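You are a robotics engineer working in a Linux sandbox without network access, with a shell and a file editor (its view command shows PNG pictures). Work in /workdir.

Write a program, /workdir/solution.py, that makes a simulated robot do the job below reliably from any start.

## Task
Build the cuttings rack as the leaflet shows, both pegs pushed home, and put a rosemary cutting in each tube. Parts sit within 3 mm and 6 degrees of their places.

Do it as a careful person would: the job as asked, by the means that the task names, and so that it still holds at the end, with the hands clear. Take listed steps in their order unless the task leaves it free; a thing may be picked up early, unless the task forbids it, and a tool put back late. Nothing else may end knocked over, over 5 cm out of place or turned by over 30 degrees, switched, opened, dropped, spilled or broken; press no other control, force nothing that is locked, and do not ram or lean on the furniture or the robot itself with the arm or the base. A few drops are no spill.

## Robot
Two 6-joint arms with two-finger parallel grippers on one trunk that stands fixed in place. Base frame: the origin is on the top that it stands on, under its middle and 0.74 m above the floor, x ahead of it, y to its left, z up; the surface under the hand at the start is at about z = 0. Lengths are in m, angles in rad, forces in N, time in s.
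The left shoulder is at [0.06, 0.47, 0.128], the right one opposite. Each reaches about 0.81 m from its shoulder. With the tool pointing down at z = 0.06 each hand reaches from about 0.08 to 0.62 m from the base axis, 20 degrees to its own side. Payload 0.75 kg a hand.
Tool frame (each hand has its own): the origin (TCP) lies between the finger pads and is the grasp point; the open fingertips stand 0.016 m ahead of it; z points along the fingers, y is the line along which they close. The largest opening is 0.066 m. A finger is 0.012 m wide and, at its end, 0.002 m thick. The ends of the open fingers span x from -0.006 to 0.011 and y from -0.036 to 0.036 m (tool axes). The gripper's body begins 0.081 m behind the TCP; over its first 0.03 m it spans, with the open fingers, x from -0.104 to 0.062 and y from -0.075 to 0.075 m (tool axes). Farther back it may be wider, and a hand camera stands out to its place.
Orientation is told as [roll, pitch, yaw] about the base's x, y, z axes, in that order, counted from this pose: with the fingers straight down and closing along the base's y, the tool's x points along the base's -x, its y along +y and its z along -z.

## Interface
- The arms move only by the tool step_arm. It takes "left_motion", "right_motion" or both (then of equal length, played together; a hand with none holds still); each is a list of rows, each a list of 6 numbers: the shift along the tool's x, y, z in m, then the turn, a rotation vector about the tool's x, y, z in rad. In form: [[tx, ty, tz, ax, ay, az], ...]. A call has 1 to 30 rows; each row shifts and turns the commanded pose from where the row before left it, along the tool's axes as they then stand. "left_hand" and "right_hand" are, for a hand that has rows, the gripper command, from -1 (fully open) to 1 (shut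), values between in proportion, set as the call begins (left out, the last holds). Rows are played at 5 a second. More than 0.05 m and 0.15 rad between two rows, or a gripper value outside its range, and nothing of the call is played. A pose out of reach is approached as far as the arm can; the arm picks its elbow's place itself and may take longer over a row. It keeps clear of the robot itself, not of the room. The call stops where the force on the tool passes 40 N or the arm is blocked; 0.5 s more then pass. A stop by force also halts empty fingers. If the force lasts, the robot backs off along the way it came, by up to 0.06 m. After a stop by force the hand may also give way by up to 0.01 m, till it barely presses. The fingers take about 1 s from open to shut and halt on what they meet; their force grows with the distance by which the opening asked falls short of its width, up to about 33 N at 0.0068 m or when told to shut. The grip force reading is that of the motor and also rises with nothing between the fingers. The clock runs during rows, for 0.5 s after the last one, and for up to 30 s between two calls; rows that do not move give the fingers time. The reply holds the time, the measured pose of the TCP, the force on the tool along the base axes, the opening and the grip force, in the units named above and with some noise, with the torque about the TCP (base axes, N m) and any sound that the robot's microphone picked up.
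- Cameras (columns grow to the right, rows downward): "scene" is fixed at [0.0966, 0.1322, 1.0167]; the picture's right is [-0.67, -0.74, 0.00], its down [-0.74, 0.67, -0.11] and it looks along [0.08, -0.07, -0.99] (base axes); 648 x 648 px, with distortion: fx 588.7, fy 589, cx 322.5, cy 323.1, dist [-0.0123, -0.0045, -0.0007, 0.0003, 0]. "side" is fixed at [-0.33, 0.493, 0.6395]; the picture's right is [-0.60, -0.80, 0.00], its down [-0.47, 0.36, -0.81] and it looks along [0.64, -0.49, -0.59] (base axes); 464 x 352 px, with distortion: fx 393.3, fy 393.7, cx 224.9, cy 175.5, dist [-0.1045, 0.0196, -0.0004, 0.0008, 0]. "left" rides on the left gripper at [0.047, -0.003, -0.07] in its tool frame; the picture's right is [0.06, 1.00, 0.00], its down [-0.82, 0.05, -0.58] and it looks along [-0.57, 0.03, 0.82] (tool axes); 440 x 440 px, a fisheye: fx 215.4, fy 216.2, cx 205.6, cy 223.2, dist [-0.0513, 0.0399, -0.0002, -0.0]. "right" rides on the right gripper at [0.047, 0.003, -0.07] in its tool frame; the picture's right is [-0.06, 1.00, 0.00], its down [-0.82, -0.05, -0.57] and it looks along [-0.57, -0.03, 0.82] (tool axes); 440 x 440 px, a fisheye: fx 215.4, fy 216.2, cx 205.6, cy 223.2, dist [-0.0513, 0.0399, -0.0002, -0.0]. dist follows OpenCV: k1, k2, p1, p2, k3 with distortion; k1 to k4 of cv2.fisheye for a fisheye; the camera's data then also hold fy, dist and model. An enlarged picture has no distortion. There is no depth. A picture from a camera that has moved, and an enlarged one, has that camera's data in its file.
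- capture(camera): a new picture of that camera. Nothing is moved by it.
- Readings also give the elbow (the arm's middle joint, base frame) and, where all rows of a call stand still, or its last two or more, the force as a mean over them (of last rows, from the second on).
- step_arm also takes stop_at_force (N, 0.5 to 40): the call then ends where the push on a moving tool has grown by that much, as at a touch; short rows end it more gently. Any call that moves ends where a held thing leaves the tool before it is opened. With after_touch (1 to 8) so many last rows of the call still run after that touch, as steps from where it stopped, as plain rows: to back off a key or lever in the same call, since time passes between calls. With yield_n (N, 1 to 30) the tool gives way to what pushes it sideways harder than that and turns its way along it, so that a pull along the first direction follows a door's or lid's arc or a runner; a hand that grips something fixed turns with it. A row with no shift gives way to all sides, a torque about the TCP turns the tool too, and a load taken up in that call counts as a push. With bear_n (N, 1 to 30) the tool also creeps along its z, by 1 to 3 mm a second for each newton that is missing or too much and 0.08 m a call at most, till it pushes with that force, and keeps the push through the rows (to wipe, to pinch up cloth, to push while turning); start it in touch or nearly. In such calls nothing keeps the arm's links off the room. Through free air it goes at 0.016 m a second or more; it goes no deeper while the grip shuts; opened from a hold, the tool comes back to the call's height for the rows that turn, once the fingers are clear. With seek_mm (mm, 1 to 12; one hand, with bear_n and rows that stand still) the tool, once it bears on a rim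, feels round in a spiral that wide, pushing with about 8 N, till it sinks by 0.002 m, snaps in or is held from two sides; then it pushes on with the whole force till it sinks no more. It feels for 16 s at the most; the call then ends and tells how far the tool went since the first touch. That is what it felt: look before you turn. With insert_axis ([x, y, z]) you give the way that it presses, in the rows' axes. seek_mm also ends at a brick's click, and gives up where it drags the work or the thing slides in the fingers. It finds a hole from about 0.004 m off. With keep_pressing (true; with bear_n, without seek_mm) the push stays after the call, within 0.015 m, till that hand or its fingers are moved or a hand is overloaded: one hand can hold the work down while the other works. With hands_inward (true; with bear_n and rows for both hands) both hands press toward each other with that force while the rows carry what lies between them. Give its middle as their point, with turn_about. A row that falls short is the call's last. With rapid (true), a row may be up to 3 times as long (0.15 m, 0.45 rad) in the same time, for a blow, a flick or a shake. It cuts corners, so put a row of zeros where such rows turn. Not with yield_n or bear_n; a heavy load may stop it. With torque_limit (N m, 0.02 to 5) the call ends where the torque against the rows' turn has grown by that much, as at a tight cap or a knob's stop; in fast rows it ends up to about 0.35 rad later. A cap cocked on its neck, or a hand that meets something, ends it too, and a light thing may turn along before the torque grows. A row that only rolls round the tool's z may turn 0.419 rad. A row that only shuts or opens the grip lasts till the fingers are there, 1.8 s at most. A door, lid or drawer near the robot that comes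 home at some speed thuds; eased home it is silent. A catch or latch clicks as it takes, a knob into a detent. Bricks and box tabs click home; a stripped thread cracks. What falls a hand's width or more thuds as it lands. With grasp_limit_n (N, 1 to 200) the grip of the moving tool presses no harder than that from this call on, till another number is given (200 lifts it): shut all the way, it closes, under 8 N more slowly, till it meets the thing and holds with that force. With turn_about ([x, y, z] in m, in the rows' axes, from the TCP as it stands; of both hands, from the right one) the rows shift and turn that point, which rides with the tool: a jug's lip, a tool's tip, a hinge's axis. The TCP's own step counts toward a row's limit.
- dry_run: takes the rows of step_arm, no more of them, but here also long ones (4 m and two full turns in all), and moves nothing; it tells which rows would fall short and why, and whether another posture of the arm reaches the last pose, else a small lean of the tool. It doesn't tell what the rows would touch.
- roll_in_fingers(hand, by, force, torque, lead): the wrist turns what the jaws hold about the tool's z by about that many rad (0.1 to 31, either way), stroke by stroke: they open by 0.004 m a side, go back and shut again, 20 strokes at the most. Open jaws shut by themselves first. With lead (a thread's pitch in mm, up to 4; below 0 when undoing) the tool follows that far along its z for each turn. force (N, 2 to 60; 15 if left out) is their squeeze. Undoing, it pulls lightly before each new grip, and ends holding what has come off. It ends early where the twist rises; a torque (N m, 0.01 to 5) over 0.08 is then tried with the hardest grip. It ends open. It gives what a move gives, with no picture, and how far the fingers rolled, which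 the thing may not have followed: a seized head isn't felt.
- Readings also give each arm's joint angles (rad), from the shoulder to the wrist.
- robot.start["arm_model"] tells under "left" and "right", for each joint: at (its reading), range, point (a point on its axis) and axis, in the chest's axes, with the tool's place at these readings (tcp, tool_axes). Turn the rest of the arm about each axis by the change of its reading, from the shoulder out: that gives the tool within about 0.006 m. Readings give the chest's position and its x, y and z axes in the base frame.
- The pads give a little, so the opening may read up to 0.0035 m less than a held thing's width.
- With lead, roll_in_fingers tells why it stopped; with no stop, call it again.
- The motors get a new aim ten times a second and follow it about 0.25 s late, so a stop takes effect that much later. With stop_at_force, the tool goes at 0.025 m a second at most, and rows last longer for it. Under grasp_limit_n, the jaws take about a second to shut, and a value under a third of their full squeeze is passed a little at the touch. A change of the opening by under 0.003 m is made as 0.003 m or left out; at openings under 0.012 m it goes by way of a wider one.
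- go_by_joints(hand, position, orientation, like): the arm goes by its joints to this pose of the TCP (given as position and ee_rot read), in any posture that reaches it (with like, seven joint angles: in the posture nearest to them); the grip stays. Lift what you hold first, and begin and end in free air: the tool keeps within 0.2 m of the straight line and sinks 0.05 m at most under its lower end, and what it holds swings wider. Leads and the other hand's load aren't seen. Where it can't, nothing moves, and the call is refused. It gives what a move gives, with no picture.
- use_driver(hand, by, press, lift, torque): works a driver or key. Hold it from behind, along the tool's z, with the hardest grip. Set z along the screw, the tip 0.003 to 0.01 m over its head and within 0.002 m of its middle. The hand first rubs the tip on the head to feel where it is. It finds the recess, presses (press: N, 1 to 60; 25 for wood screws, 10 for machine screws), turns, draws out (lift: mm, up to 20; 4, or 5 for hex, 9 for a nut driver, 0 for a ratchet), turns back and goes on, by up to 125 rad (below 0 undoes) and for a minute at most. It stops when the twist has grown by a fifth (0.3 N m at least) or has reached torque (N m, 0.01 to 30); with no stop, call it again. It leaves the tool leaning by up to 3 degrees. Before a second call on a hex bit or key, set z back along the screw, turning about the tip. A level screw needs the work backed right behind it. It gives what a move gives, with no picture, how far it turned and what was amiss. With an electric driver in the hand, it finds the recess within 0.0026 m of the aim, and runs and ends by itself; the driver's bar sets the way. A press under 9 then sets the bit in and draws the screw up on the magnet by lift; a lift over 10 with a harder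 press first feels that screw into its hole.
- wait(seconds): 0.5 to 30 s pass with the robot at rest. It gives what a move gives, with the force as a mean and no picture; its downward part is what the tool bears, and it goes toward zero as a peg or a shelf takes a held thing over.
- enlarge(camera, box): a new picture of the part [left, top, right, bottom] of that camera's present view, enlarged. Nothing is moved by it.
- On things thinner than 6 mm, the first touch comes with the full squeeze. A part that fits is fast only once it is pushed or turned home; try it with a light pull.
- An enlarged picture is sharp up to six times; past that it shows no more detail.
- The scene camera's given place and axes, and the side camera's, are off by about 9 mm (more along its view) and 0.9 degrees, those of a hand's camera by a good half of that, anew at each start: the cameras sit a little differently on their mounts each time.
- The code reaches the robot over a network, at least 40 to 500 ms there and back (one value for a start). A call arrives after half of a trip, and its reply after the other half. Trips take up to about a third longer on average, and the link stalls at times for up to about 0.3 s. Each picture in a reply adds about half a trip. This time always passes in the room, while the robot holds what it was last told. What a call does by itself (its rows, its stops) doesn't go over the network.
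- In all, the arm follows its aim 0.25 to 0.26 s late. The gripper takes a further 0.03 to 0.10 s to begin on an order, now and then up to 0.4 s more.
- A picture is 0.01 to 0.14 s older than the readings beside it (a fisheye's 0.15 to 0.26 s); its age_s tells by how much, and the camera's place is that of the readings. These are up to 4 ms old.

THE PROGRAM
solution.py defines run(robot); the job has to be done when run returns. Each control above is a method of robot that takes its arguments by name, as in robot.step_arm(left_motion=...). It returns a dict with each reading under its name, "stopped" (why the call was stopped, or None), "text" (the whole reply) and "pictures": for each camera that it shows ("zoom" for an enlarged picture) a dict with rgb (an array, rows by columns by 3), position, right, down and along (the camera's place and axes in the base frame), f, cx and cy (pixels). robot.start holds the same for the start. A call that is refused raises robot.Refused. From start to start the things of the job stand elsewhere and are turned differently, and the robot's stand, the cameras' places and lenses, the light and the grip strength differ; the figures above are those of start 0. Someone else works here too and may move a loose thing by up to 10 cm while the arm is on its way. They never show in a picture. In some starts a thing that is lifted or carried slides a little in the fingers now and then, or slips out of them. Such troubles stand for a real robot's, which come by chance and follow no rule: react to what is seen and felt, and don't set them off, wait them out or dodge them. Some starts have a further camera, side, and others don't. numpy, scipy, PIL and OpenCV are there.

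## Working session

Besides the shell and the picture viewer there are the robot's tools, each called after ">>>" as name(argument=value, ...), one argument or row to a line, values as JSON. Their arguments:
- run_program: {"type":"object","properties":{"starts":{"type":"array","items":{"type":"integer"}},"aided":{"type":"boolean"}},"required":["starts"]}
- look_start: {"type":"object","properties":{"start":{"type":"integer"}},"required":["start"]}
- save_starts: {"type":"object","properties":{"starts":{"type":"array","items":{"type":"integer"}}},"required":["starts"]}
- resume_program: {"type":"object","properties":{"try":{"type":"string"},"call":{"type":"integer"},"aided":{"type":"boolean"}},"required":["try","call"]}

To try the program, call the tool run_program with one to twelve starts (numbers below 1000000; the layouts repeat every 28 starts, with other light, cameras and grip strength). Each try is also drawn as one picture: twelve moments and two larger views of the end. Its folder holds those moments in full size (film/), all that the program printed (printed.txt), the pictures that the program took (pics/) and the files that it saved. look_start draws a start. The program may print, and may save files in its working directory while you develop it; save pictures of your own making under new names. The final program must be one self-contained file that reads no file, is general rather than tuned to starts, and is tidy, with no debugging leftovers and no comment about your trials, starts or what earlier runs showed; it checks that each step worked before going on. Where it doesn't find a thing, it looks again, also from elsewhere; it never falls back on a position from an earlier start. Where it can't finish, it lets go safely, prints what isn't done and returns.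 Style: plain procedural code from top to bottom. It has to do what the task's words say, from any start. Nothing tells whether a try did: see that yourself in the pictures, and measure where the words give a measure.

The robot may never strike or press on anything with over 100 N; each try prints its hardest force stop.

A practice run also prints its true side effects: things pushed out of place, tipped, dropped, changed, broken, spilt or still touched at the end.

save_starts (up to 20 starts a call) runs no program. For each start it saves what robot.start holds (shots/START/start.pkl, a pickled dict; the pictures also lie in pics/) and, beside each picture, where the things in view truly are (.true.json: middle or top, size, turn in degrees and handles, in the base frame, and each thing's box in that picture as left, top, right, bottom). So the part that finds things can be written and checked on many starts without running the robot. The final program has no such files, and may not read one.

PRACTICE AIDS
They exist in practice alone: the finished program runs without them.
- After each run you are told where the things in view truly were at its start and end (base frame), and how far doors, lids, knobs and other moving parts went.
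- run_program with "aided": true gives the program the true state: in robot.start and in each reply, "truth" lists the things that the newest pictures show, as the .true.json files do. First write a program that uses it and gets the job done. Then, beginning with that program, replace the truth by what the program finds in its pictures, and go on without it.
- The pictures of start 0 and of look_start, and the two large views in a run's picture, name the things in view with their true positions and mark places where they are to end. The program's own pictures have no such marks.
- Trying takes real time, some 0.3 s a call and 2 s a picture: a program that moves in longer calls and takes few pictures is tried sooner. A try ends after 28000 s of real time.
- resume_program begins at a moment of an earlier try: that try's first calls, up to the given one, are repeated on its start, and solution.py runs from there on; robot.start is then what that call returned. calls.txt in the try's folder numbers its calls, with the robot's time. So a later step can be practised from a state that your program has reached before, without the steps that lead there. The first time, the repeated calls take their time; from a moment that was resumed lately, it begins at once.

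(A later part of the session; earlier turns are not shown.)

```bash
cd /workdir; ls; wc -l src/*.py; cat mk.sh; cat src/p1*.py src/p2*.py
```

```text
a1.py
a2.py
a3.py
a4.py
a5.py
a6.py
a7.py
b1.py
b10.py
b11.py
b12.py
b2.py
b3.py
b4.py
b5.py
b6.py
b7.py
b8.py
b9.py
c1.py
c10.py
c11.py
c12.py
c13.py
c2.py
c3.py
c4.py
c5.py
c6.py
c7.py
c8.py
c9.py
cal13.pkl
cmp.py
dev
dims.py
fing.pkl
fr.pkl
fr2.py
lib.py
mk.sh
mkres.py
mos.py
pg.py
pics
q1.py
q2.py
q3.py
q4.py
q5.py
runs
salv.py
shots
show.py
solution.py
src
src_bak1
src_bak2
start0
tr.py
v
w13.pkl
  152 src/p1_geometry.py
  145 src/p2_shapes.py
  197 src/p3_pictures.py
  179 src/p4_motion.py
   46 src/p5_looking.py
  213 src/p6_finding.py
  131 src/p7_calibrating.py
  175 src/p8_planning.py
  318 src/p9_handling.py
  154 src/pz_main.py
 1710 total
cd /workdir; cat src/p*.py dev/rec.py > solution.py; python -c "import ast;ast.parse(open('solution.py').read())"
"""Builds the cuttings rack and plants it: uprights, rail, pegs, tubes, cuttings.

Parts are found by fitting their edges to the pictures. Each arm is first calibrated against the things on the
table. Every part is then looked at, gripped, measured in the fingers, set in and looked at again.
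Poses are 4 x 4 matrices in the base frame. Every part goes into its place along its own -z.
"""
from types import SimpleNamespace as Record

import cv2
import numpy as np
from scipy.ndimage import distance_transform_edt, map_coordinates
from scipy.spatial import ConvexHull
from scipy.spatial.transform import Rotation

MM = 0.001
UP = np.array([0.0, 0.0, 1.0])


class Setback(Exception):
    """A step did not work out; the message says how."""


# ---------------------------------------------------------------- poses

def rx(a):
    c, s = np.cos(a), np.sin(a)
    return np.array([[1, 0, 0], [0, c, -s], [0, s, c]])


def ry(a):
    c, s = np.cos(a), np.sin(a)
    return np.array([[c, 0, s], [0, 1, 0], [-s, 0, c]])


def rz(a):
    c, s = np.cos(a), np.sin(a)
    return np.array([[c, -s, 0], [s, c, 0], [0, 0, 1]])


def rot(vector):
    return cv2.Rodrigues(np.asarray(vector, float))[0]


def rotvec(R):
    return Rotation.from_matrix(R).as_rotvec()


def pose(R=np.eye(3), p=(0, 0, 0)):
    T = np.eye(4)
    T[:3, :3], T[:3, 3] = R, p
    return T


def inv(T):
    return pose(T[:3, :3].T, -T[:3, :3].T @ T[:3, 3])


def apply(T, points):
    return np.asarray(points) @ T[:3, :3].T + T[:3, 3]


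def shifted(T, by):
    return pose(T[:3, :3], T[:3, 3] + by)


def small(change):
    """The pose for a shift and a rotation vector."""
    return pose(rot(change[3:]), change[:3])


def between(A, B, share):
    turn = rot(share * rotvec(A[:3, :3].T @ B[:3, :3]))
    return pose(A[:3, :3] @ turn, A[:3, 3] + share * (B[:3, 3] - A[:3, 3]))


def norm(v):
    return np.linalg.norm(v, axis=-1)


def unit(v):
    return np.asarray(v) / norm(v)[..., None]


def heading(T):
    return np.arctan2(T[1, 0], T[0, 0])


def angle(a, b):
    return np.arccos(np.clip(np.dot(a, b), -1, 1))


# ---------------------------------------------------------------- arm kinematics

DOWN = np.diag([-1.0, 1.0, -1.0])
UPPER_ARM, FOREARM, HAND, CRANK = np.hypot(0.3, 0.06), 0.3, 0.1997, np.arctan2(0.06, 0.3)
JOINT_LOW = np.array([-2.9, -1.7, 0.26, -2.9, 0.12, -2.92])
JOINT_HIGH = np.array([2.9, 1.12, 2.9, 2.9, 2.09, 2.92])
ARM_ERRORS = np.array([0.015, 0.015, 0.015, 0.03, 0.03, 0.04] + [0.008] * 3 + [0.015] * 3 + [0.002] * 3 + [0.006] * 3)


def chain(arm, q):
    """Tool pose, joint axes and a point on each axis, for an arm without errors."""
    s, turned = arm.side, rz(arm.side * q[0])
    elbow = arm.shoulder + turned @ ry(q[1] + CRANK)[:, 2] * UPPER_ARM
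    fore = turned @ ry(q[1] + q[2])
    wrist = elbow + fore[:, 2] * FOREARM
    rolled = fore @ rz(s * q[3])
    R = rolled @ ry(q[4]) @ rz(s * q[5])
    axes = np.array([s * UP, turned[:, 1], turned[:, 1], s * fore[:, 2], rolled[:, 1], s * R[:, 2]])
    return pose(R, wrist + R[:, 2] * HAND), axes, np.array([arm.shoulder, arm.shoulder, elbow, wrist, wrist, wrist])


def plain_joints(arm, T):
    """Joint angles for a tool pose, elbow up, for an arm without errors."""
    s, wrist = arm.side, T[:3, 3] - T[:3, 2] * HAND - arm.shoulder
    reach = norm(wrist)
    heading, lean = np.arctan2(wrist[1], wrist[0]), np.arctan2(np.hypot(*wrist[:2]), wrist[2])
    upper = lean - np.arccos(np.clip((UPPER_ARM ** 2 + reach ** 2 - FOREARM ** 2) / (2 * UPPER_ARM * reach), -1, 1))
    fore = lean + np.arccos(np.clip((FOREARM ** 2 + reach ** 2 - UPPER_ARM ** 2) / (2 * FOREARM * reach), -1, 1))
    M = (rz(heading) @ ry(fore)).T @ T[:3, :3]
    return np.array([s * heading, upper - CRANK, fore - upper + CRANK, s * np.arctan2(M[1, 2], M[0, 2]),
                     np.arccos(np.clip(M[2, 2], -1, 1)), s * np.arctan2(M[2, 1], -M[2, 0])])


def tool_pose(arm, q=None, errors=None):
    """Where the tool truly is; the errors are those of the joints, of the arm's stand and of its flange."""
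    q, errors = arm.q if q is None else q, arm.errors if errors is None else errors
    return small(errors[6:12]) @ chain(arm, q + errors[:6])[0] @ small(errors[12:])


def joints_for(arm, T):
    """The joint readings at which the tool truly is at T, or None out of reach."""
    q = plain_joints(arm, inv(small(arm.errors[6:12])) @ T @ inv(small(arm.errors[12:])))
    q_read = q - arm.errors[:6]
    return q_read if q[2] > JOINT_LOW[2] and (q_read > JOINT_LOW).all() and (q_read < JOINT_HIGH).all() else None


def strain(q):
    """How awkward a posture is: stretched, folded, wrist straight, wrist bent or twisted far."""
    over = np.maximum(0, [1.0 - q[2], q[2] - 2.3, 0.8 - q[4], q[4] - 1.8, abs(q[3]) - 1.0, abs(q[5]) - 2.0])
    return over ** 2 @ [4, 4, 4, 6, 0.5, 1.5] + 0.03 * (q[3] ** 2 + q[5] ** 2)


def lead(arm, q, way):
    """How far the command must lie beyond q against sag and friction; way is each joint's direction, -1 to 1."""
    T, axes, points = chain(arm, q)
    lever = (np.cross(T[:3, 3] - 0.13 * T[:3, 2] - points, -UP) * axes).sum(1)
    sag = np.array([0, 0.0053, 0.0185, 0, -0.001, 0]) - lever * [0, 0.0617, 0.0782, 0.12, 0.014, 0]
    friction = np.array([0.0029, 0.0056, -0.0027, 0.0034, 0.0048, 0.0034]) + np.abs(lever) * [0, 0.029, 0.032, 0, 0, 0]
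    return sag + way * np.maximum(friction, 0.002)


# ---------------------------------------------------------------- shapes

def loft(sections, at=(0, 0, 0), turn=np.eye(3)):
    """Rings of corners from sections in mm, each (z, radius) or (z, half x, half y)."""
    a = np.linspace(0, 2 * np.pi, 32, endpoint=False)
    circle, square = np.column_stack([np.cos(a), np.sin(a)]), np.array([[1, 1], [-1, 1], [-1, -1], [1, -1]])
    rings = [np.insert((circle if len(size) == 1 else square) * np.array(size, float), 2, z, 1) for z, *size in sections]
    return [(ring @ turn.T + at) * MM for ring in rings]


def hulls(lofts):
    """The convex pieces of lofts, each as the equations of its faces."""
    return [np.unique(ConvexHull(np.vstack([a, b])).equations.round(7), axis=0)
            for rings in lofts for a, b in zip(rings, rings[1:]) if norm(a.mean(0) - b.mean(0)) > 1e-6]


def outside(pieces, points):
    """About how far the points lie outside the nearest convex piece; below zero inside."""
    return np.min([(points @ faces[:, :3].T + faces[:, 3]).max(-1) for faces in pieces], 0)


def along_lines(lines, step):
    """Points spread along the lines, and the lines' directions there."""
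    points, ways = [np.zeros((0, 3))], [np.zeros((0, 3))]
    for a, b in lines:
        count = max(1, round(norm(b - a) / (step * max(1, norm(b - a) / 0.06) ** 0.5)))
        points.append(a + (np.arange(count)[:, None] + 0.5) / count * (b - a))
        ways.append(np.tile(unit(b - a), (count, 1)))
    return np.vstack(points), np.vstack(ways)


def lump(*lofts):
    """A shape that is only in the way, of sight or of the arm."""
    corners = np.vstack([ring for rings in lofts for ring in rings])
    return Record(solids=hulls(lofts), holes=[], corners=corners, low=corners.min(0), high=corners.max(0))


def make_shape(solids, holes=(), soft=(), step=0.003):
    """A shape with points on its sharp edges; soft lofts take room but show no edges."""
    shape, lines, flanks = lump(*solids, *soft), [], []
    for k, rings in enumerate([*solids, *holes]):
        edges = [(ring[i - 1], ring[i]) for ring in rings for i in range(len(ring))]
        for a, b in zip(rings, rings[1:]):
            if len(a) == 4:
                edges += zip(a, b)
            elif k < len(solids) and b[0, 2] - a[0, 2] > 0.003:
                flanks.append((a[0, 0], a[0, 2], b[0, 0], b[0, 2]))
        lines += [(a, b) for a, b in edges if len(rings[0]) > 4 or norm(b - a) > 0.0045]
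    points, ways = along_lines(lines, step)
    across, a = unit(np.cross(ways, [0.31, 0.57, 0.76])), np.linspace(0, 2 * np.pi, 36, endpoint=False)[:, None, None]
    around = points + 0.0004 * (across * np.cos(a) + np.cross(ways, across) * np.sin(a))
    shape.holes, shape.flanks = hulls(holes), flanks
    filled = ((outside(hulls(solids), around) < 0) & (outside(shape.holes, around) > 0 if holes else True)).sum(0)
    sharp = (filled > 2) & (filled < 34) & (np.abs(filled - 18) >= 3)
    shape.points, shape.ways = points[sharp], ways[sharp]
    return shape


def plate(half_x, half_y, top, floor, pits):
    """A block with pits (x, y, size) sunk into it from above."""
    return make_shape([loft([(0, half_x, half_y), (top, half_x, half_y)])],
                      [loft([(z, *size) for z in (floor, top, top + 1)], (x, y, 0)) for x, y, *size in pits])


SLOTS, SOCKETS, STOCK = (-125, 125), (-78, -26, 26, 78), (-90, -30, 30, 90)
RACK_PITS = [(x, 0, 8.4, 15.4) for x in SLOTS] + [(x, 0, 13.4) for x in SOCKETS]
PEG_HOLE = 97.1
SHAPES = {
    "base": plate(150, 45, 24, 8, RACK_PITS),
    "rail": plate(150, 25, 16, 0, RACK_PITS),
    "tube holder": plate(56, 120, 40, 4, [(-30, y, 13.5) for y in STOCK]),
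    "cutting holder": plate(56, 120, 50, 4, [(30, y, 11.5) for y in STOCK]),
    "upright": make_shape(
        [loft([(0, 6.1, 13.1), (3, 8, 15), (16, 8, 15), (16, 8, 23), (76, 8, 23), (76, 8, 15), (110, 8, 15),
               (113, 6.1, 13.1)])],
        [loft([(z, 4.35, 4.35) for z in (-16, -15, 15, 16)], (0, 0, PEG_HOLE), rx(np.pi / 2))], step=0.002),
    "peg": make_shape([loft([(-52, 2.5, 2.5), (-49.5, 3.9, 3.9), (0, 3.9, 3.9), (0, 10, 10), (26.5, 10, 10),
                             (28, 8.5, 8.5)])], step=0.0015),
    "tube": make_shape([loft([(0, 10), (2.5, 12.5), (125, 12.5)])], [loft([(3, 11), (125, 11), (126, 11)])]),
    "cutting": make_shape([loft([(-10, 8.5), (-6, 9.9), (0, 9.9), (0, 14.5), (13.2, 14.5), (14, 13.7)]),
                           loft([(-44, 1.4), (-10, 1.4)])], soft=[loft([(14, 8), (35, 11), (53, 5)])], step=0.002),
}
MAST = lump(loft([(0, 58), (35, 58), (35, 28), (700, 28)]))
ARM_STAND = lump(loft([(0, 100), (25, 100), (25, 70), (160, 70)]))

# One finger as rings of corners (its inner face at y = 0), and the balls (x, y, z, radius) that enclose the gripper.
FINGER = [np.array([[x1, y, z], [x0, y, z], [x0, 0, z], [x1, 0, z]]) * MM
          for z, x0, x1, y in ((16, -2.5, 9.5, 2), (-16, -12.5, 14, 17), (-52, -27, 27, 23), (-81, -27, 27, 23))]
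FINGER_SHAPE = lump(FINGER)
FINGER_POINTS = np.array([a + t * (b - a) for near, far, count in zip(FINGER, FINGER[1:], (7, 4, 2))
                          for a, b in zip([*near, near[:2].mean(0), near[2:].mean(0)],
                                          [*far, far[:2].mean(0), far[2:].mean(0)])
                          for t in np.arange(count) / count])
GRIPPER_BALLS = MM * np.array(
    [(x, y, -98, 19) for x in (-14, 14) for y in (-59, -30, 0, 30, 59)] + [(0, 0, z, 45) for z in (-130, -165, -200)]
    + [(-82, 0, -106, 31), (-48, 0, -108, 26), (50, 0, -74, 17), (38, 0, -92, 17)])
MIRROR = pose(np.diag([1.0, -1.0, 1.0]))


def finger_poses(tool, opening):
    return [tool @ side @ pose(p=(0, opening / 2, 0)) for side in (np.eye(4), MIRROR)]


def fingertip_shape(opening):
    """The outline of both fingertips as the hand's camera sees it."""
    line = MM * np.array([(-9, 2.2, -6), (-1.1, -0.1, 16), (8.75, -0.1, 16), (8.75, 1.55, 16), (12.3, 13.2, -6)])
    lines = [pair for T in finger_poses(np.eye(4), opening) for pair in zip(apply(T, line), apply(T, line[1:]))]
    points, ways = along_lines(lines, 0.001)
    return Record(points=points, ways=ways, flanks=[], solids=[], holes=[], low=points.min(0), high=points.max(0))


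def crossing(faces, points, way):
    """Where rays enter and leave a convex piece."""
    rate = way @ faces[:, :3].T
    at = -(points @ faces[:, :3].T + faces[:, 3]) / np.where(np.abs(rate) < 1e-9, 1e-9, rate)
    return np.where(rate <= -1e-9, at, -9).max(1), np.where(rate > -1e-9, at, 9).min(1)


def hidden(shape, points, eye, skin):
    """Which points lie behind more than skin of the shape; all in the shape's frame."""
    way, middle, out = unit(eye - points), (shape.low + shape.high) / 2, np.zeros(len(points), bool)
    near = norm(np.cross(middle - points, way)) < norm(shape.high - middle)
    if near.any():
        points, way = points[near], way[near]
        gaps = [crossing(faces, points, way) for faces in shape.holes]
        for faces in shape.solids:
            enter, leave = crossing(faces, points, way)
            enter, leave = np.maximum(enter, 0), np.minimum(leave, norm(eye - points))
            hollow = sum(np.maximum(0, np.minimum(leave, b) - np.maximum(enter, a)) for a, b in gaps)
            out[near] |= leave - enter - hollow > skin
    return out


def outline(shape, eye):
    """Points and directions on the sharp edges and on the flanks of round parts, as seen from the eye."""
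    lines = []
    for r0, z0, r1, z1 in shape.flanks:
        cosine = (r0 + (r1 - r0) * (eye[2] - z0) / (z1 - z0)) / (np.hypot(*eye[:2]) + 1e-9)
        for side in (1, -1) if abs(cosine) < 1 else ():
            out = rz(np.arctan2(eye[1], eye[0]) + side * np.arccos(cosine))[:, 0]
            lines.append((out * r0 + UP * z0, out * r1 + UP * z1))
    points, ways = along_lines(lines, 0.0015)
    return np.vstack([shape.points, points]), np.vstack([shape.ways, ways])
```

```bash
cd /workdir; cat src/p3*.py src/p4*.py
```

```text
# ---------------------------------------------------------------- pictures and edge fitting

def make_picture(data):
    """A picture with its lens and its camera's given pose; blinds are the (shape, pose) that ride in front of it."""
    u, _, v = np.linalg.svd(np.column_stack([data["right"], data["down"], data["along"]]))
    return Record(rgb=data["rgb"], focus=np.array([data["f"], data.get("fy", data["f"])]),
                  centre=np.array([data["cx"], data["cy"]]), model=data.get("model"), dist=data.get("dist"),
                  camera=pose(u @ v, data["position"]), blinds=[], cache={})


def to_pixel(pic, X):
    """Pixels of points that are given in the camera's frame."""
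    k = pic.dist
    if pic.model == "fisheye":
        r = norm(X[..., :2])[..., None] + 1e-12
        t = np.arctan2(r, X[..., 2:])
        flat = X[..., :2] / r * t * np.polyval([k[3], k[2], k[1], k[0], 1], t * t)
    else:
        flat = X[..., :2] / np.maximum(X[..., 2:], 1e-6)
        if pic.model:
            flat = flat * np.polyval([k[4], k[1], k[0], 1], np.minimum(norm(flat)[..., None] ** 2, 2))
    return flat * pic.focus + pic.centre


def project(pic, points):
    return to_pixel(pic, apply(inv(pic.camera), points))


def on_plane(pic, pixel, z):
    """The point at height z that shows at a pixel."""
    flat = (np.asarray(pixel, float) - pic.centre) / pic.focus
    t = norm(flat) + 1e-9
    ray = pic.camera[:3, :3] @ (np.append(flat / t * np.sin(t), np.cos(t)) if pic.model == "fisheye" else [*flat, 1])
    return pic.camera[:3, 3] + ray * (z - pic.camera[2, 3]) / min(ray[2], -0.01)


def in_picture(pic, pixels, margin=4):
    inside = ((pixels > margin) & (pixels < np.array(pic.rgb.shape[1::-1]) - 1 - margin)).all(-1)
    return inside & (norm(pixels - pic.centre) < 1.04 * pic.focus[0]) if pic.model == "fisheye" else inside


def sample(image, pixels):
    grid = np.asarray(pixels, np.float32)
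    return cv2.remap(image, grid[..., 0], grid[..., 1], cv2.INTER_LINEAR, borderMode=cv2.BORDER_REPLICATE)


def cut_out(pic, point, radius, pixel_size=0.0):
    """The part of a picture around a point, scaled down where its pixels are finer than pixel_size there."""
    per_metre = pic.focus[0] / norm(point - pic.camera[:3, 3])
    middle, half, size = project(pic, point), 1.3 * radius * per_metre, np.array(pic.rgb.shape[1::-1])
    low, high = np.clip(middle - half, 0, size - 16).astype(int), np.clip(middle + half, 16, size).astype(int)
    rgb = pic.rgb[low[1]:max(high[1], low[1] + 16), low[0]:max(high[0], low[0] + 16)]
    scale = 1 / max(1.0, pixel_size * per_metre)
    rgb = cv2.resize(rgb, None, fx=scale, fy=scale, interpolation=cv2.INTER_AREA)
    return Record(**{**vars(pic), "rgb": rgb, "focus": pic.focus * scale,
                     "centre": (pic.centre - low + 0.5) * scale - 0.5, "cache": {}})


def tone(pic):
    """The picture with even contrast in light and shade, and its colours stressed."""
    if "tone" not in pic.cache:
        value = np.sqrt(pic.rgb.astype(np.float32) + 6)
        value *= 10 / np.percentile(value, 75)
        grey = value.mean(2, keepdims=True)
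        pic.cache["tone"] = cv2.GaussianBlur(grey, (0, 0), 0.6)[..., None] + 2.5 * cv2.GaussianBlur(value - grey, (0, 0), 1)
    return pic.cache["tone"]


def edge_maps(pic, blur):
    """For eight directions, how much of an edge across that direction lies within about blur pixels."""
    if "edges" not in pic.cache:
        gx, gy = (cv2.Sobel(tone(pic), cv2.CV_32F, *order, scale=0.125) for order in ((1, 0), (0, 1)))
        xx, xy, yy = ((a * b).mean(2) for a, b in ((gx, gx), (gx, gy), (gy, gy)))
        pic.cache["edges"] = []
        for c, s in [(float(np.cos(a)), float(np.sin(a))) for a in np.arange(8) * np.pi / 8]:
            across = np.maximum(xx * c * c + 2 * xy * c * s + yy * s * s, 0)
            edge = np.maximum(np.sqrt(across) - 1.7 * np.sqrt(np.maximum(xx + yy - across, 0)), 0) ** 2
            pic.cache["edges"].append(edge / (edge + 0.04))
    if pic.cache.get("blur") != blur:
        disc = cv2.getStructuringElement(cv2.MORPH_ELLIPSE, (2 * (blur // 2) + 1,) * 2)
        maps = [cv2.GaussianBlur(cv2.dilate(edges, disc), (0, 0), 0.6 * blur) for edges in pic.cache["edges"]]
        pic.cache.update(blur=blur, maps=np.array(maps))
    return pic.cache["maps"]


def in_sight(pic, points, others):
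    """Which points the picture shows, with neither the fingers nor the other things in the way."""
    seen = in_picture(pic, project(pic, points))
    for shape, T in [*((blind, pic.camera @ at) for blind, at in pic.blinds), *others]:
        seen &= ~hidden(shape, apply(inv(T), points), apply(inv(T), pic.camera[:3, 3]), 0.002)
    return seen


def visible_edges(pic, camera, shape, T, others):
    """The edge points of the shape at T that the camera sees: the points, their pixels and the edges' normals."""
    points, ways = outline(shape, apply(inv(T), camera[:3, 3]))
    seen = inv(camera) @ T
    X = apply(seen, points)
    pixels = to_pixel(pic, X)
    along = to_pixel(pic, apply(seen, points + 1e-4 * ways)) - pixels
    keep = np.flatnonzero((X[:, 2] > 0.01) & in_picture(pic, pixels) & (norm(along) > 2.5e-5 * pic.focus[0] / norm(X)))
    blinds = [(blind, camera @ at) for blind, at in pic.blinds]
    for other, at in [(shape, T), *blinds, *others]:
        skin = 0.0004 if at is T else 0.002
        keep = keep[~hidden(other, apply(inv(at) @ T, points[keep]), apply(inv(at), camera[:3, 3]), skin)]
    return points[keep], pixels[keep], unit(along[keep])[:, ::-1] * [1, -1]


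def direction_index(normals):
    return np.round(np.arctan2(normals[:, 1], normals[:, 0]) * 8 / np.pi).astype(int) % 8


def linearise(views, place, x):
    """The visible edges of each view (picture, shape, things in the way), and how their pixels move with x.

    place(x) gives the camera's and the shape's pose for each view; x counts in units of its expected spread.
    """
    moved, found = [place(x + 0.01 * change) for change in np.eye(len(x))], []
    for k, ((pic, shape, others), (camera, T)) in enumerate(zip(views, place(x))):
        points, pixels, normals = visible_edges(pic, camera, shape, T, others)
        if len(points):
            slope = [(to_pixel(pic, apply(inv(m[k][0]) @ m[k][1], points)) - pixels) / 0.01 for m in moved]
            found.append(Record(pic=pic, pixels=pixels, normals=normals, slope=np.stack(slope, -1)))
    return found


def search(views, place, x, count=1200):
    """Coarse fit: a shrinking cloud of guesses is scored against ever sharper edge maps."""
    rng, found = np.random.default_rng(0), linearise(views, place, x)
    total = sum(len(edges.pixels) for edges in found)
    if total < 15:
        return x
    for edges in found:
        keep = np.linspace(0, len(edges.pixels) - 1, int(np.ceil(len(edges.pixels) * min(1, 300 / total)))).astype(int)
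        edges.pixels, edges.slope, edges.index = edges.pixels[keep], edges.slope[keep], direction_index(edges.normals[keep])
    slope = np.vstack([edges.slope for edges in found])
    gains, axes = np.linalg.eigh(np.einsum("nij,nik->jk", slope, slope) / len(slope))
    cloud = best = np.vstack([np.zeros(len(x)), rng.normal(size=(3 * count, len(x)))])
    for blur in [b for b in (8, 5, 5, 3, 3, 2, 2, 1, 1) if b <= max(1, np.sqrt(gains.sum()) / 2.5)]:
        score = -0.002 * ((cloud + x) ** 2).sum(1)
        for edges in found:
            maps = edge_maps(edges.pic, blur)
            at = edges.pixels + 0.5 + (cloud @ edges.slope.reshape(-1, len(x)).T).reshape(len(cloud), -1, 2)
            at = np.clip(at, 0, np.array(maps.shape[:0:-1]) - 1).astype(int)
            score += maps[edges.index, at[..., 1], at[..., 0]].sum(1) / len(slope)
        best = cloud[np.argsort(-score)[:count // 30]]
        jitter = rng.normal(size=(count, len(x))) * np.minimum(0.7 * blur / np.sqrt(np.abs(gains) + 1e-9), 0.5) @ axes.T
        cloud = np.vstack([best, best[rng.integers(len(best), size=count)] + jitter * rng.uniform(0.3, 1.2, (count, 1))])
    return x + best[0]


def contrasts(image, edges, steps):
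    """How fast an image changes at the steps along each edge point's normal."""
    normals = edges.normals[:, None]
    line = edges.pixels[:, None] + np.r_[steps[0] - 0.5, steps, steps[-1] + 0.5][:, None] * normals
    profile = sum(sample(image, line + aside * normals[..., ::-1] * [1, -1]) for aside in (-1.5, 0, 1.5)) / 3
    contrast = np.sqrt(((profile[:, 2:] - profile[:, :-2]) ** 2).mean(2))
    a, b, c = contrast[:, :-2], contrast[:, 1:-1], contrast[:, 2:]
    return ((b >= a) & (b > c)) * b, steps[1:-1] + np.clip(0.25 * (a - c) / np.minimum(a - 2 * b + c, -1e-9), -1, 1)


def edge_offsets(edges, window):
    """Along each normal: how far off the likeliest edge within the window lies, and its strength.

    The edge is picked by tone, then located in linear light, where blur does not shift it.
    """
    if "linear" not in edges.pic.cache:
        edges.pic.cache["linear"] = cv2.GaussianBlur((edges.pic.rgb / np.float32(255)) ** 2, (0, 0), 0.6)
    steps, rows = np.arange(-np.ceil(2 * window) - 1, np.ceil(2 * window) + 1.5, 0.5), np.arange(len(edges.pixels))
    strength, rough = contrasts(tone(edges.pic), edges, steps)
    best = (strength / (strength + 0.4) * np.exp(-0.5 * (steps[1:-1] / window) ** 2)).argmax(1)
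    peak, fine = contrasts(edges.pic.cache["linear"], edges, steps)
    rough = rough[rows, best]
    peak *= np.abs(fine - rough[:, None]) < 1
    return np.where(peak.max(1) > 0, fine[rows, peak.argmax(1)], rough), strength[rows, best]


def polish(views, place, x, windows=(3, 2, 1.5, 1.0)):
    """Fine fit by robust least squares. Gives x, its covariance and the share of the edges that truly show."""
    result = Record(x=x, covariance=np.eye(len(x)), support=0.0, count=0)
    for window in windows:
        found = linearise(views, place, x)
        if not found:
            break
        A = np.vstack([np.einsum("ni,nij->nj", edges.normals, edges.slope) for edges in found])
        offset, strength = np.hstack([edge_offsets(edges, window) for edges in found])
        step = np.zeros(len(x))
        for _ in range(4):
            weight = strength ** 2 / (strength ** 2 + 0.03) / (1 + ((offset - A @ step) / (0.6 * window)) ** 2) ** 2 / 2.25
            covariance = np.linalg.inv((A.T * weight) @ A + np.eye(len(x)))
            step = covariance @ (A.T @ (weight * offset) - x)
        x = x + step
        support = np.mean(strength ** 2 / (strength ** 2 + 0.02) * np.exp(-((offset - A @ step) / 0.9) ** 2))
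        result = Record(x=x, covariance=covariance, support=support, count=len(offset))
    return result


# ---------------------------------------------------------------- keeping clear

WIDEST = 0.066
GRID_LOW, GRID_STEP, GRID_SIZE = np.array([0.18, -0.6, 0.005]), 0.01, (55, 115, 29)


def standing(job, but=()):
    """The parts whose place on the table or in the rack is known."""
    return [part for part in job.parts if part.state in ("loose", "set") and not any(part is other for other in but)]


def solids(job, but=()):
    return [(part.shape, part.pose) for part in standing(job, but)]


def arm_balls(arm, q, opening, load=None):
    """Balls (x, y, z, radius) that cover the arm; load is a held part's shape and its pose in the tool."""
    tool, (shoulder, _, elbow, wrist, *_) = tool_pose(arm, q), chain(arm, q)[2]
    points = [apply(T, FINGER_POINTS) for T in finger_poses(tool, opening)]
    if load:
        points.append(apply(tool @ load[1], np.vstack([load[0].points[::12], load[0].corners[::7]])))
    links = np.vstack([np.linspace(shoulder, elbow, 8)[5:], np.linspace(elbow, wrist, 8)[1:-1]])
    return np.vstack([np.insert(np.vstack(points), 3, 0, 1), np.insert(links, 3, 0.035, 1),
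                      np.column_stack([apply(tool, GRIPPER_BALLS[:, :3]), GRIPPER_BALLS[:, 3]])])


def gaps(job, balls, but=()):
    """For each ball, its distance from the table, from the known things and from unknown clutter."""
    centres, radii, known = balls[:, :3], balls[:, 3], np.full(len(balls), 0.03)
    fixed = [(MAST, np.eye(4))] + [(ARM_STAND, pose(p=arm.shoulder * [1, 1, 0])) for arm in job.arms]
    for shape, T in solids(job, but) + fixed:
        local = apply(inv(T), centres)
        near = np.maximum(shape.low - local, local - shape.high).max(1) < radii + 0.03
        if near.any():
            known[near] = np.minimum(known[near], outside(shape.solids, local[near]) - radii[near])
    clutter = map_coordinates(job.clutter, ((centres - GRID_LOW) / GRID_STEP).T, order=1, cval=1.0) - radii
    return centres[:, 2] - radii, known, clutter


def path_length(arm, a, b):
    """How many rows a move takes at full pace."""
    A, B = chain(arm, a)[0], chain(arm, b)[0]
    return max(norm(B[:3, 3] - A[:3, 3]) / 0.036, norm(rotvec(A[:3, :3].T @ B[:3, :3])) / 0.12, np.abs(b - a).max() / 0.12)


def route(job, arm, goal):
    """Joint waypoints to the goal that keep the arm and its load clear, raised where that is needed."""
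    rng, best = np.random.default_rng(0), (np.inf, None)
    load = arm.held and (arm.held.shape, arm.in_tool)
    for trial in range(60):
        lifts = [rng.uniform([0, -0.6, -0.35, 0, -0.1, 0], [0, 0, 0.45, 0, 0.3, 0]) * min(1, trial / 15) for _ in "ab"]
        points = [arm.q] + [np.clip(q + lift, JOINT_LOW + 0.1, JOINT_HIGH) for q, lift in zip((arm.q, goal), lifts) if trial]
        legs = [(a, b, path_length(arm, a, b)) for a, b in zip(points, points[1:] + [goal])]
        cost = sum(length for _, _, length in legs)
        if cost < best[0]:
            path = [q for a, b, length in legs for q in np.linspace(a, b, int(2 * length) + 2)[1:]]
            table, known, clutter = gaps(job, np.vstack([arm_balls(arm, q, arm.opening, load) for q in path]))
            known, clutter = (gap.reshape(len(path), -1).min(1) for gap in (np.minimum(table, known), clutter))
            cost += 3e5 * (np.maximum(0, 0.022 - known) ** 2).sum() + 3e4 * (np.maximum(0, 0.02 - clutter) ** 2).sum()
            best = min(best, (cost, points[1:] + [goal]), key=lambda option: option[0])
            if cost < 1.3 * path_length(arm, arm.q, goal) + 4:
                break
    return best[1]


# ---------------------------------------------------------------- moving

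def read_pose(reply, arm):
    turn = Rotation.from_euler("xyz", reply[arm.name + "_ee_rot"]).as_matrix()
    return pose(turn @ DOWN, reply[arm.name + "_position"])


def note(job, reply):
    """Takes over the readings of a reply. The tool's pose is read more finely than the joints are."""
    for arm in job.arms:
        coarse, fine = np.delete(reply[arm.name + "_joint angles"], 2), plain_joints(arm, read_pose(reply, arm))
        arm.q = fine if np.abs(fine - coarse).max() < 0.1 else coarse
        arm.opening = reply[arm.name + "_opening"]
    return reply


def make_arm(start, name, side):
    arm = Record(name=name, side=side, shoulder=np.array([0.06, -0.47 * side, 0.128]), errors=np.zeros(18),
                 way=np.zeros(6), bias=np.zeros(6), held=None, in_tool=None, parked=False, anchored=False)
    arm.q = arm.aim = arm.command = plain_joints(arm, read_pose(start, arm))
    arm.opening = start[name + "_opening"]
    arm.mount = inv(read_pose(start, arm)) @ make_picture(start["pictures"][name]).camera
    return arm


def timed(arm, waypoints, pace):
    """One set of joint angles for each row along the waypoints, easing in and out."""
    fine = np.vstack([waypoints[:1]] + [np.linspace(a, b, 5)[1:] for a, b in zip(waypoints, waypoints[1:])])
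    marks = np.cumsum([0] + [path_length(arm, a, b) + 1e-9 for a, b in zip(fine, fine[1:])])
    count = int(marks[-1] / pace) + 3
    speed = np.minimum(np.minimum(np.arange(count) + 0.7, np.arange(count)[::-1] + 0.4) / 2, 1)
    at = np.cumsum([0, *speed]) / speed.sum() * marks[-1]
    return np.column_stack([np.interp(at, marks, column) for column in fine.T])


def rows_to(arm, command):
    """The rows that take the arm's command to new joint angles."""
    count = int(path_length(arm, arm.command, command) / 1.2) + 1
    poses = [chain(arm, q)[0] for q in np.linspace(arm.command, command, count + 1)]
    arm.command = command
    return [[*step[:3, 3].tolist(), *rotvec(step[:3, :3]).tolist()] for step in map(np.matmul, map(inv, poses), poses[1:])]


def play(job, arm, rows, **options):
    for first in range(0, len(rows), 30):
        reply = note(job, job.robot.step_arm(**{arm.name + "_motion": rows[first:first + 30]}, **options))
        if reply["stopped"]:
            arm.aim, arm.command, arm.way, arm.anchored = arm.q, arm.q, np.zeros(6), False
            raise Setback(f"the {arm.name} arm was stopped: {reply['stopped']}")


def anchor(job, arm):
    """Sets the command by an absolute pose, as rows only tell changes."""
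    command = arm.q + lead(arm, arm.q, 0)
    T = chain(arm, command)[0]
    try:
        note(job, job.robot.go_by_joints(hand=arm.name, position=T[:3, 3].tolist(),
                                         orientation=Rotation.from_matrix(T[:3, :3] @ DOWN).as_euler("xyz").tolist()))
        arm.command, arm.way, arm.bias, arm.anchored = command, np.zeros(6), np.zeros(6), True
    except job.robot.Refused:
        pass


def drive(job, arm, waypoints, pace=1.0, touching=False, **options):
    """Moves along joint waypoints. In free air, what the joints fall short by is made up for in the next move."""
    path, rows = timed(arm, [arm.aim if touching else arm.q, *waypoints], pace), []
    moving = np.abs(path - path[0]).max(0) > 0.001
    for q, ahead in zip(path, [*path[1:], path[-1]]):
        arm.way = moving * np.clip(arm.way + (ahead - q) / 0.001, -1, 1)
        rows += rows_to(arm, q + lead(arm, q, arm.way) + arm.bias)
    arm.aim, arm.parked = path[-1], False
    play(job, arm, rows + [[0.0] * 6], **options)
    if not touching:
        arm.bias = np.clip(arm.bias + 0.6 * np.abs(arm.way) * (arm.aim - arm.q), -0.04, 0.04)


def straight(arm, A, B):
    """Joint waypoints along the straight line from tool pose A to B."""
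    count = int(norm(B[:3, 3] - A[:3, 3]) / 0.015 + norm(rotvec(A[:3, :3].T @ B[:3, :3])) / 0.15) + 1
    waypoints = [joints_for(arm, between(A, B, (k + 1) / count)) for k in range(count)]
    if any(q is None or np.abs(q - last).max() > 1 for q, last in zip(waypoints, [arm.q, *waypoints])):
        raise Setback(f"the {arm.name} arm cannot follow a straight line there")
    return waypoints


def slide(job, arm, T, pace=0.4, touching=False, **options):
    """Moves the tool in a straight line."""
    drive(job, arm, straight(arm, tool_pose(arm, arm.aim if touching else arm.q), T), pace, touching, **options)


def set_fingers(job, arm, opening, **options):
    play(job, arm, [[0.0] * 6], **{arm.name + "_hand": float(1 - 2 * min(opening, WIDEST) / WIDEST)}, **options)


def park(job, arm):
    """Takes the arm out to its own side, clear of the work and of the scene camera's view."""
    if not arm.parked:
        aside = pose(rz(-0.6 * arm.side) @ DOWN, (0.25, -0.6 * arm.side, 0.32))
        drive(job, arm, route(job, arm, plain_joints(arm, aside)))
        if not arm.anchored:
            anchor(job, arm)
        arm.parked = True


def travel(job, arm, q):
    """Takes the arm to a posture through free air, once the other arm is out of the way."""
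    for other in job.arms:
        if other is not arm:
            park(job, other)
    if not arm.anchored:
        anchor(job, arm)
    drive(job, arm, route(job, arm, q))
```

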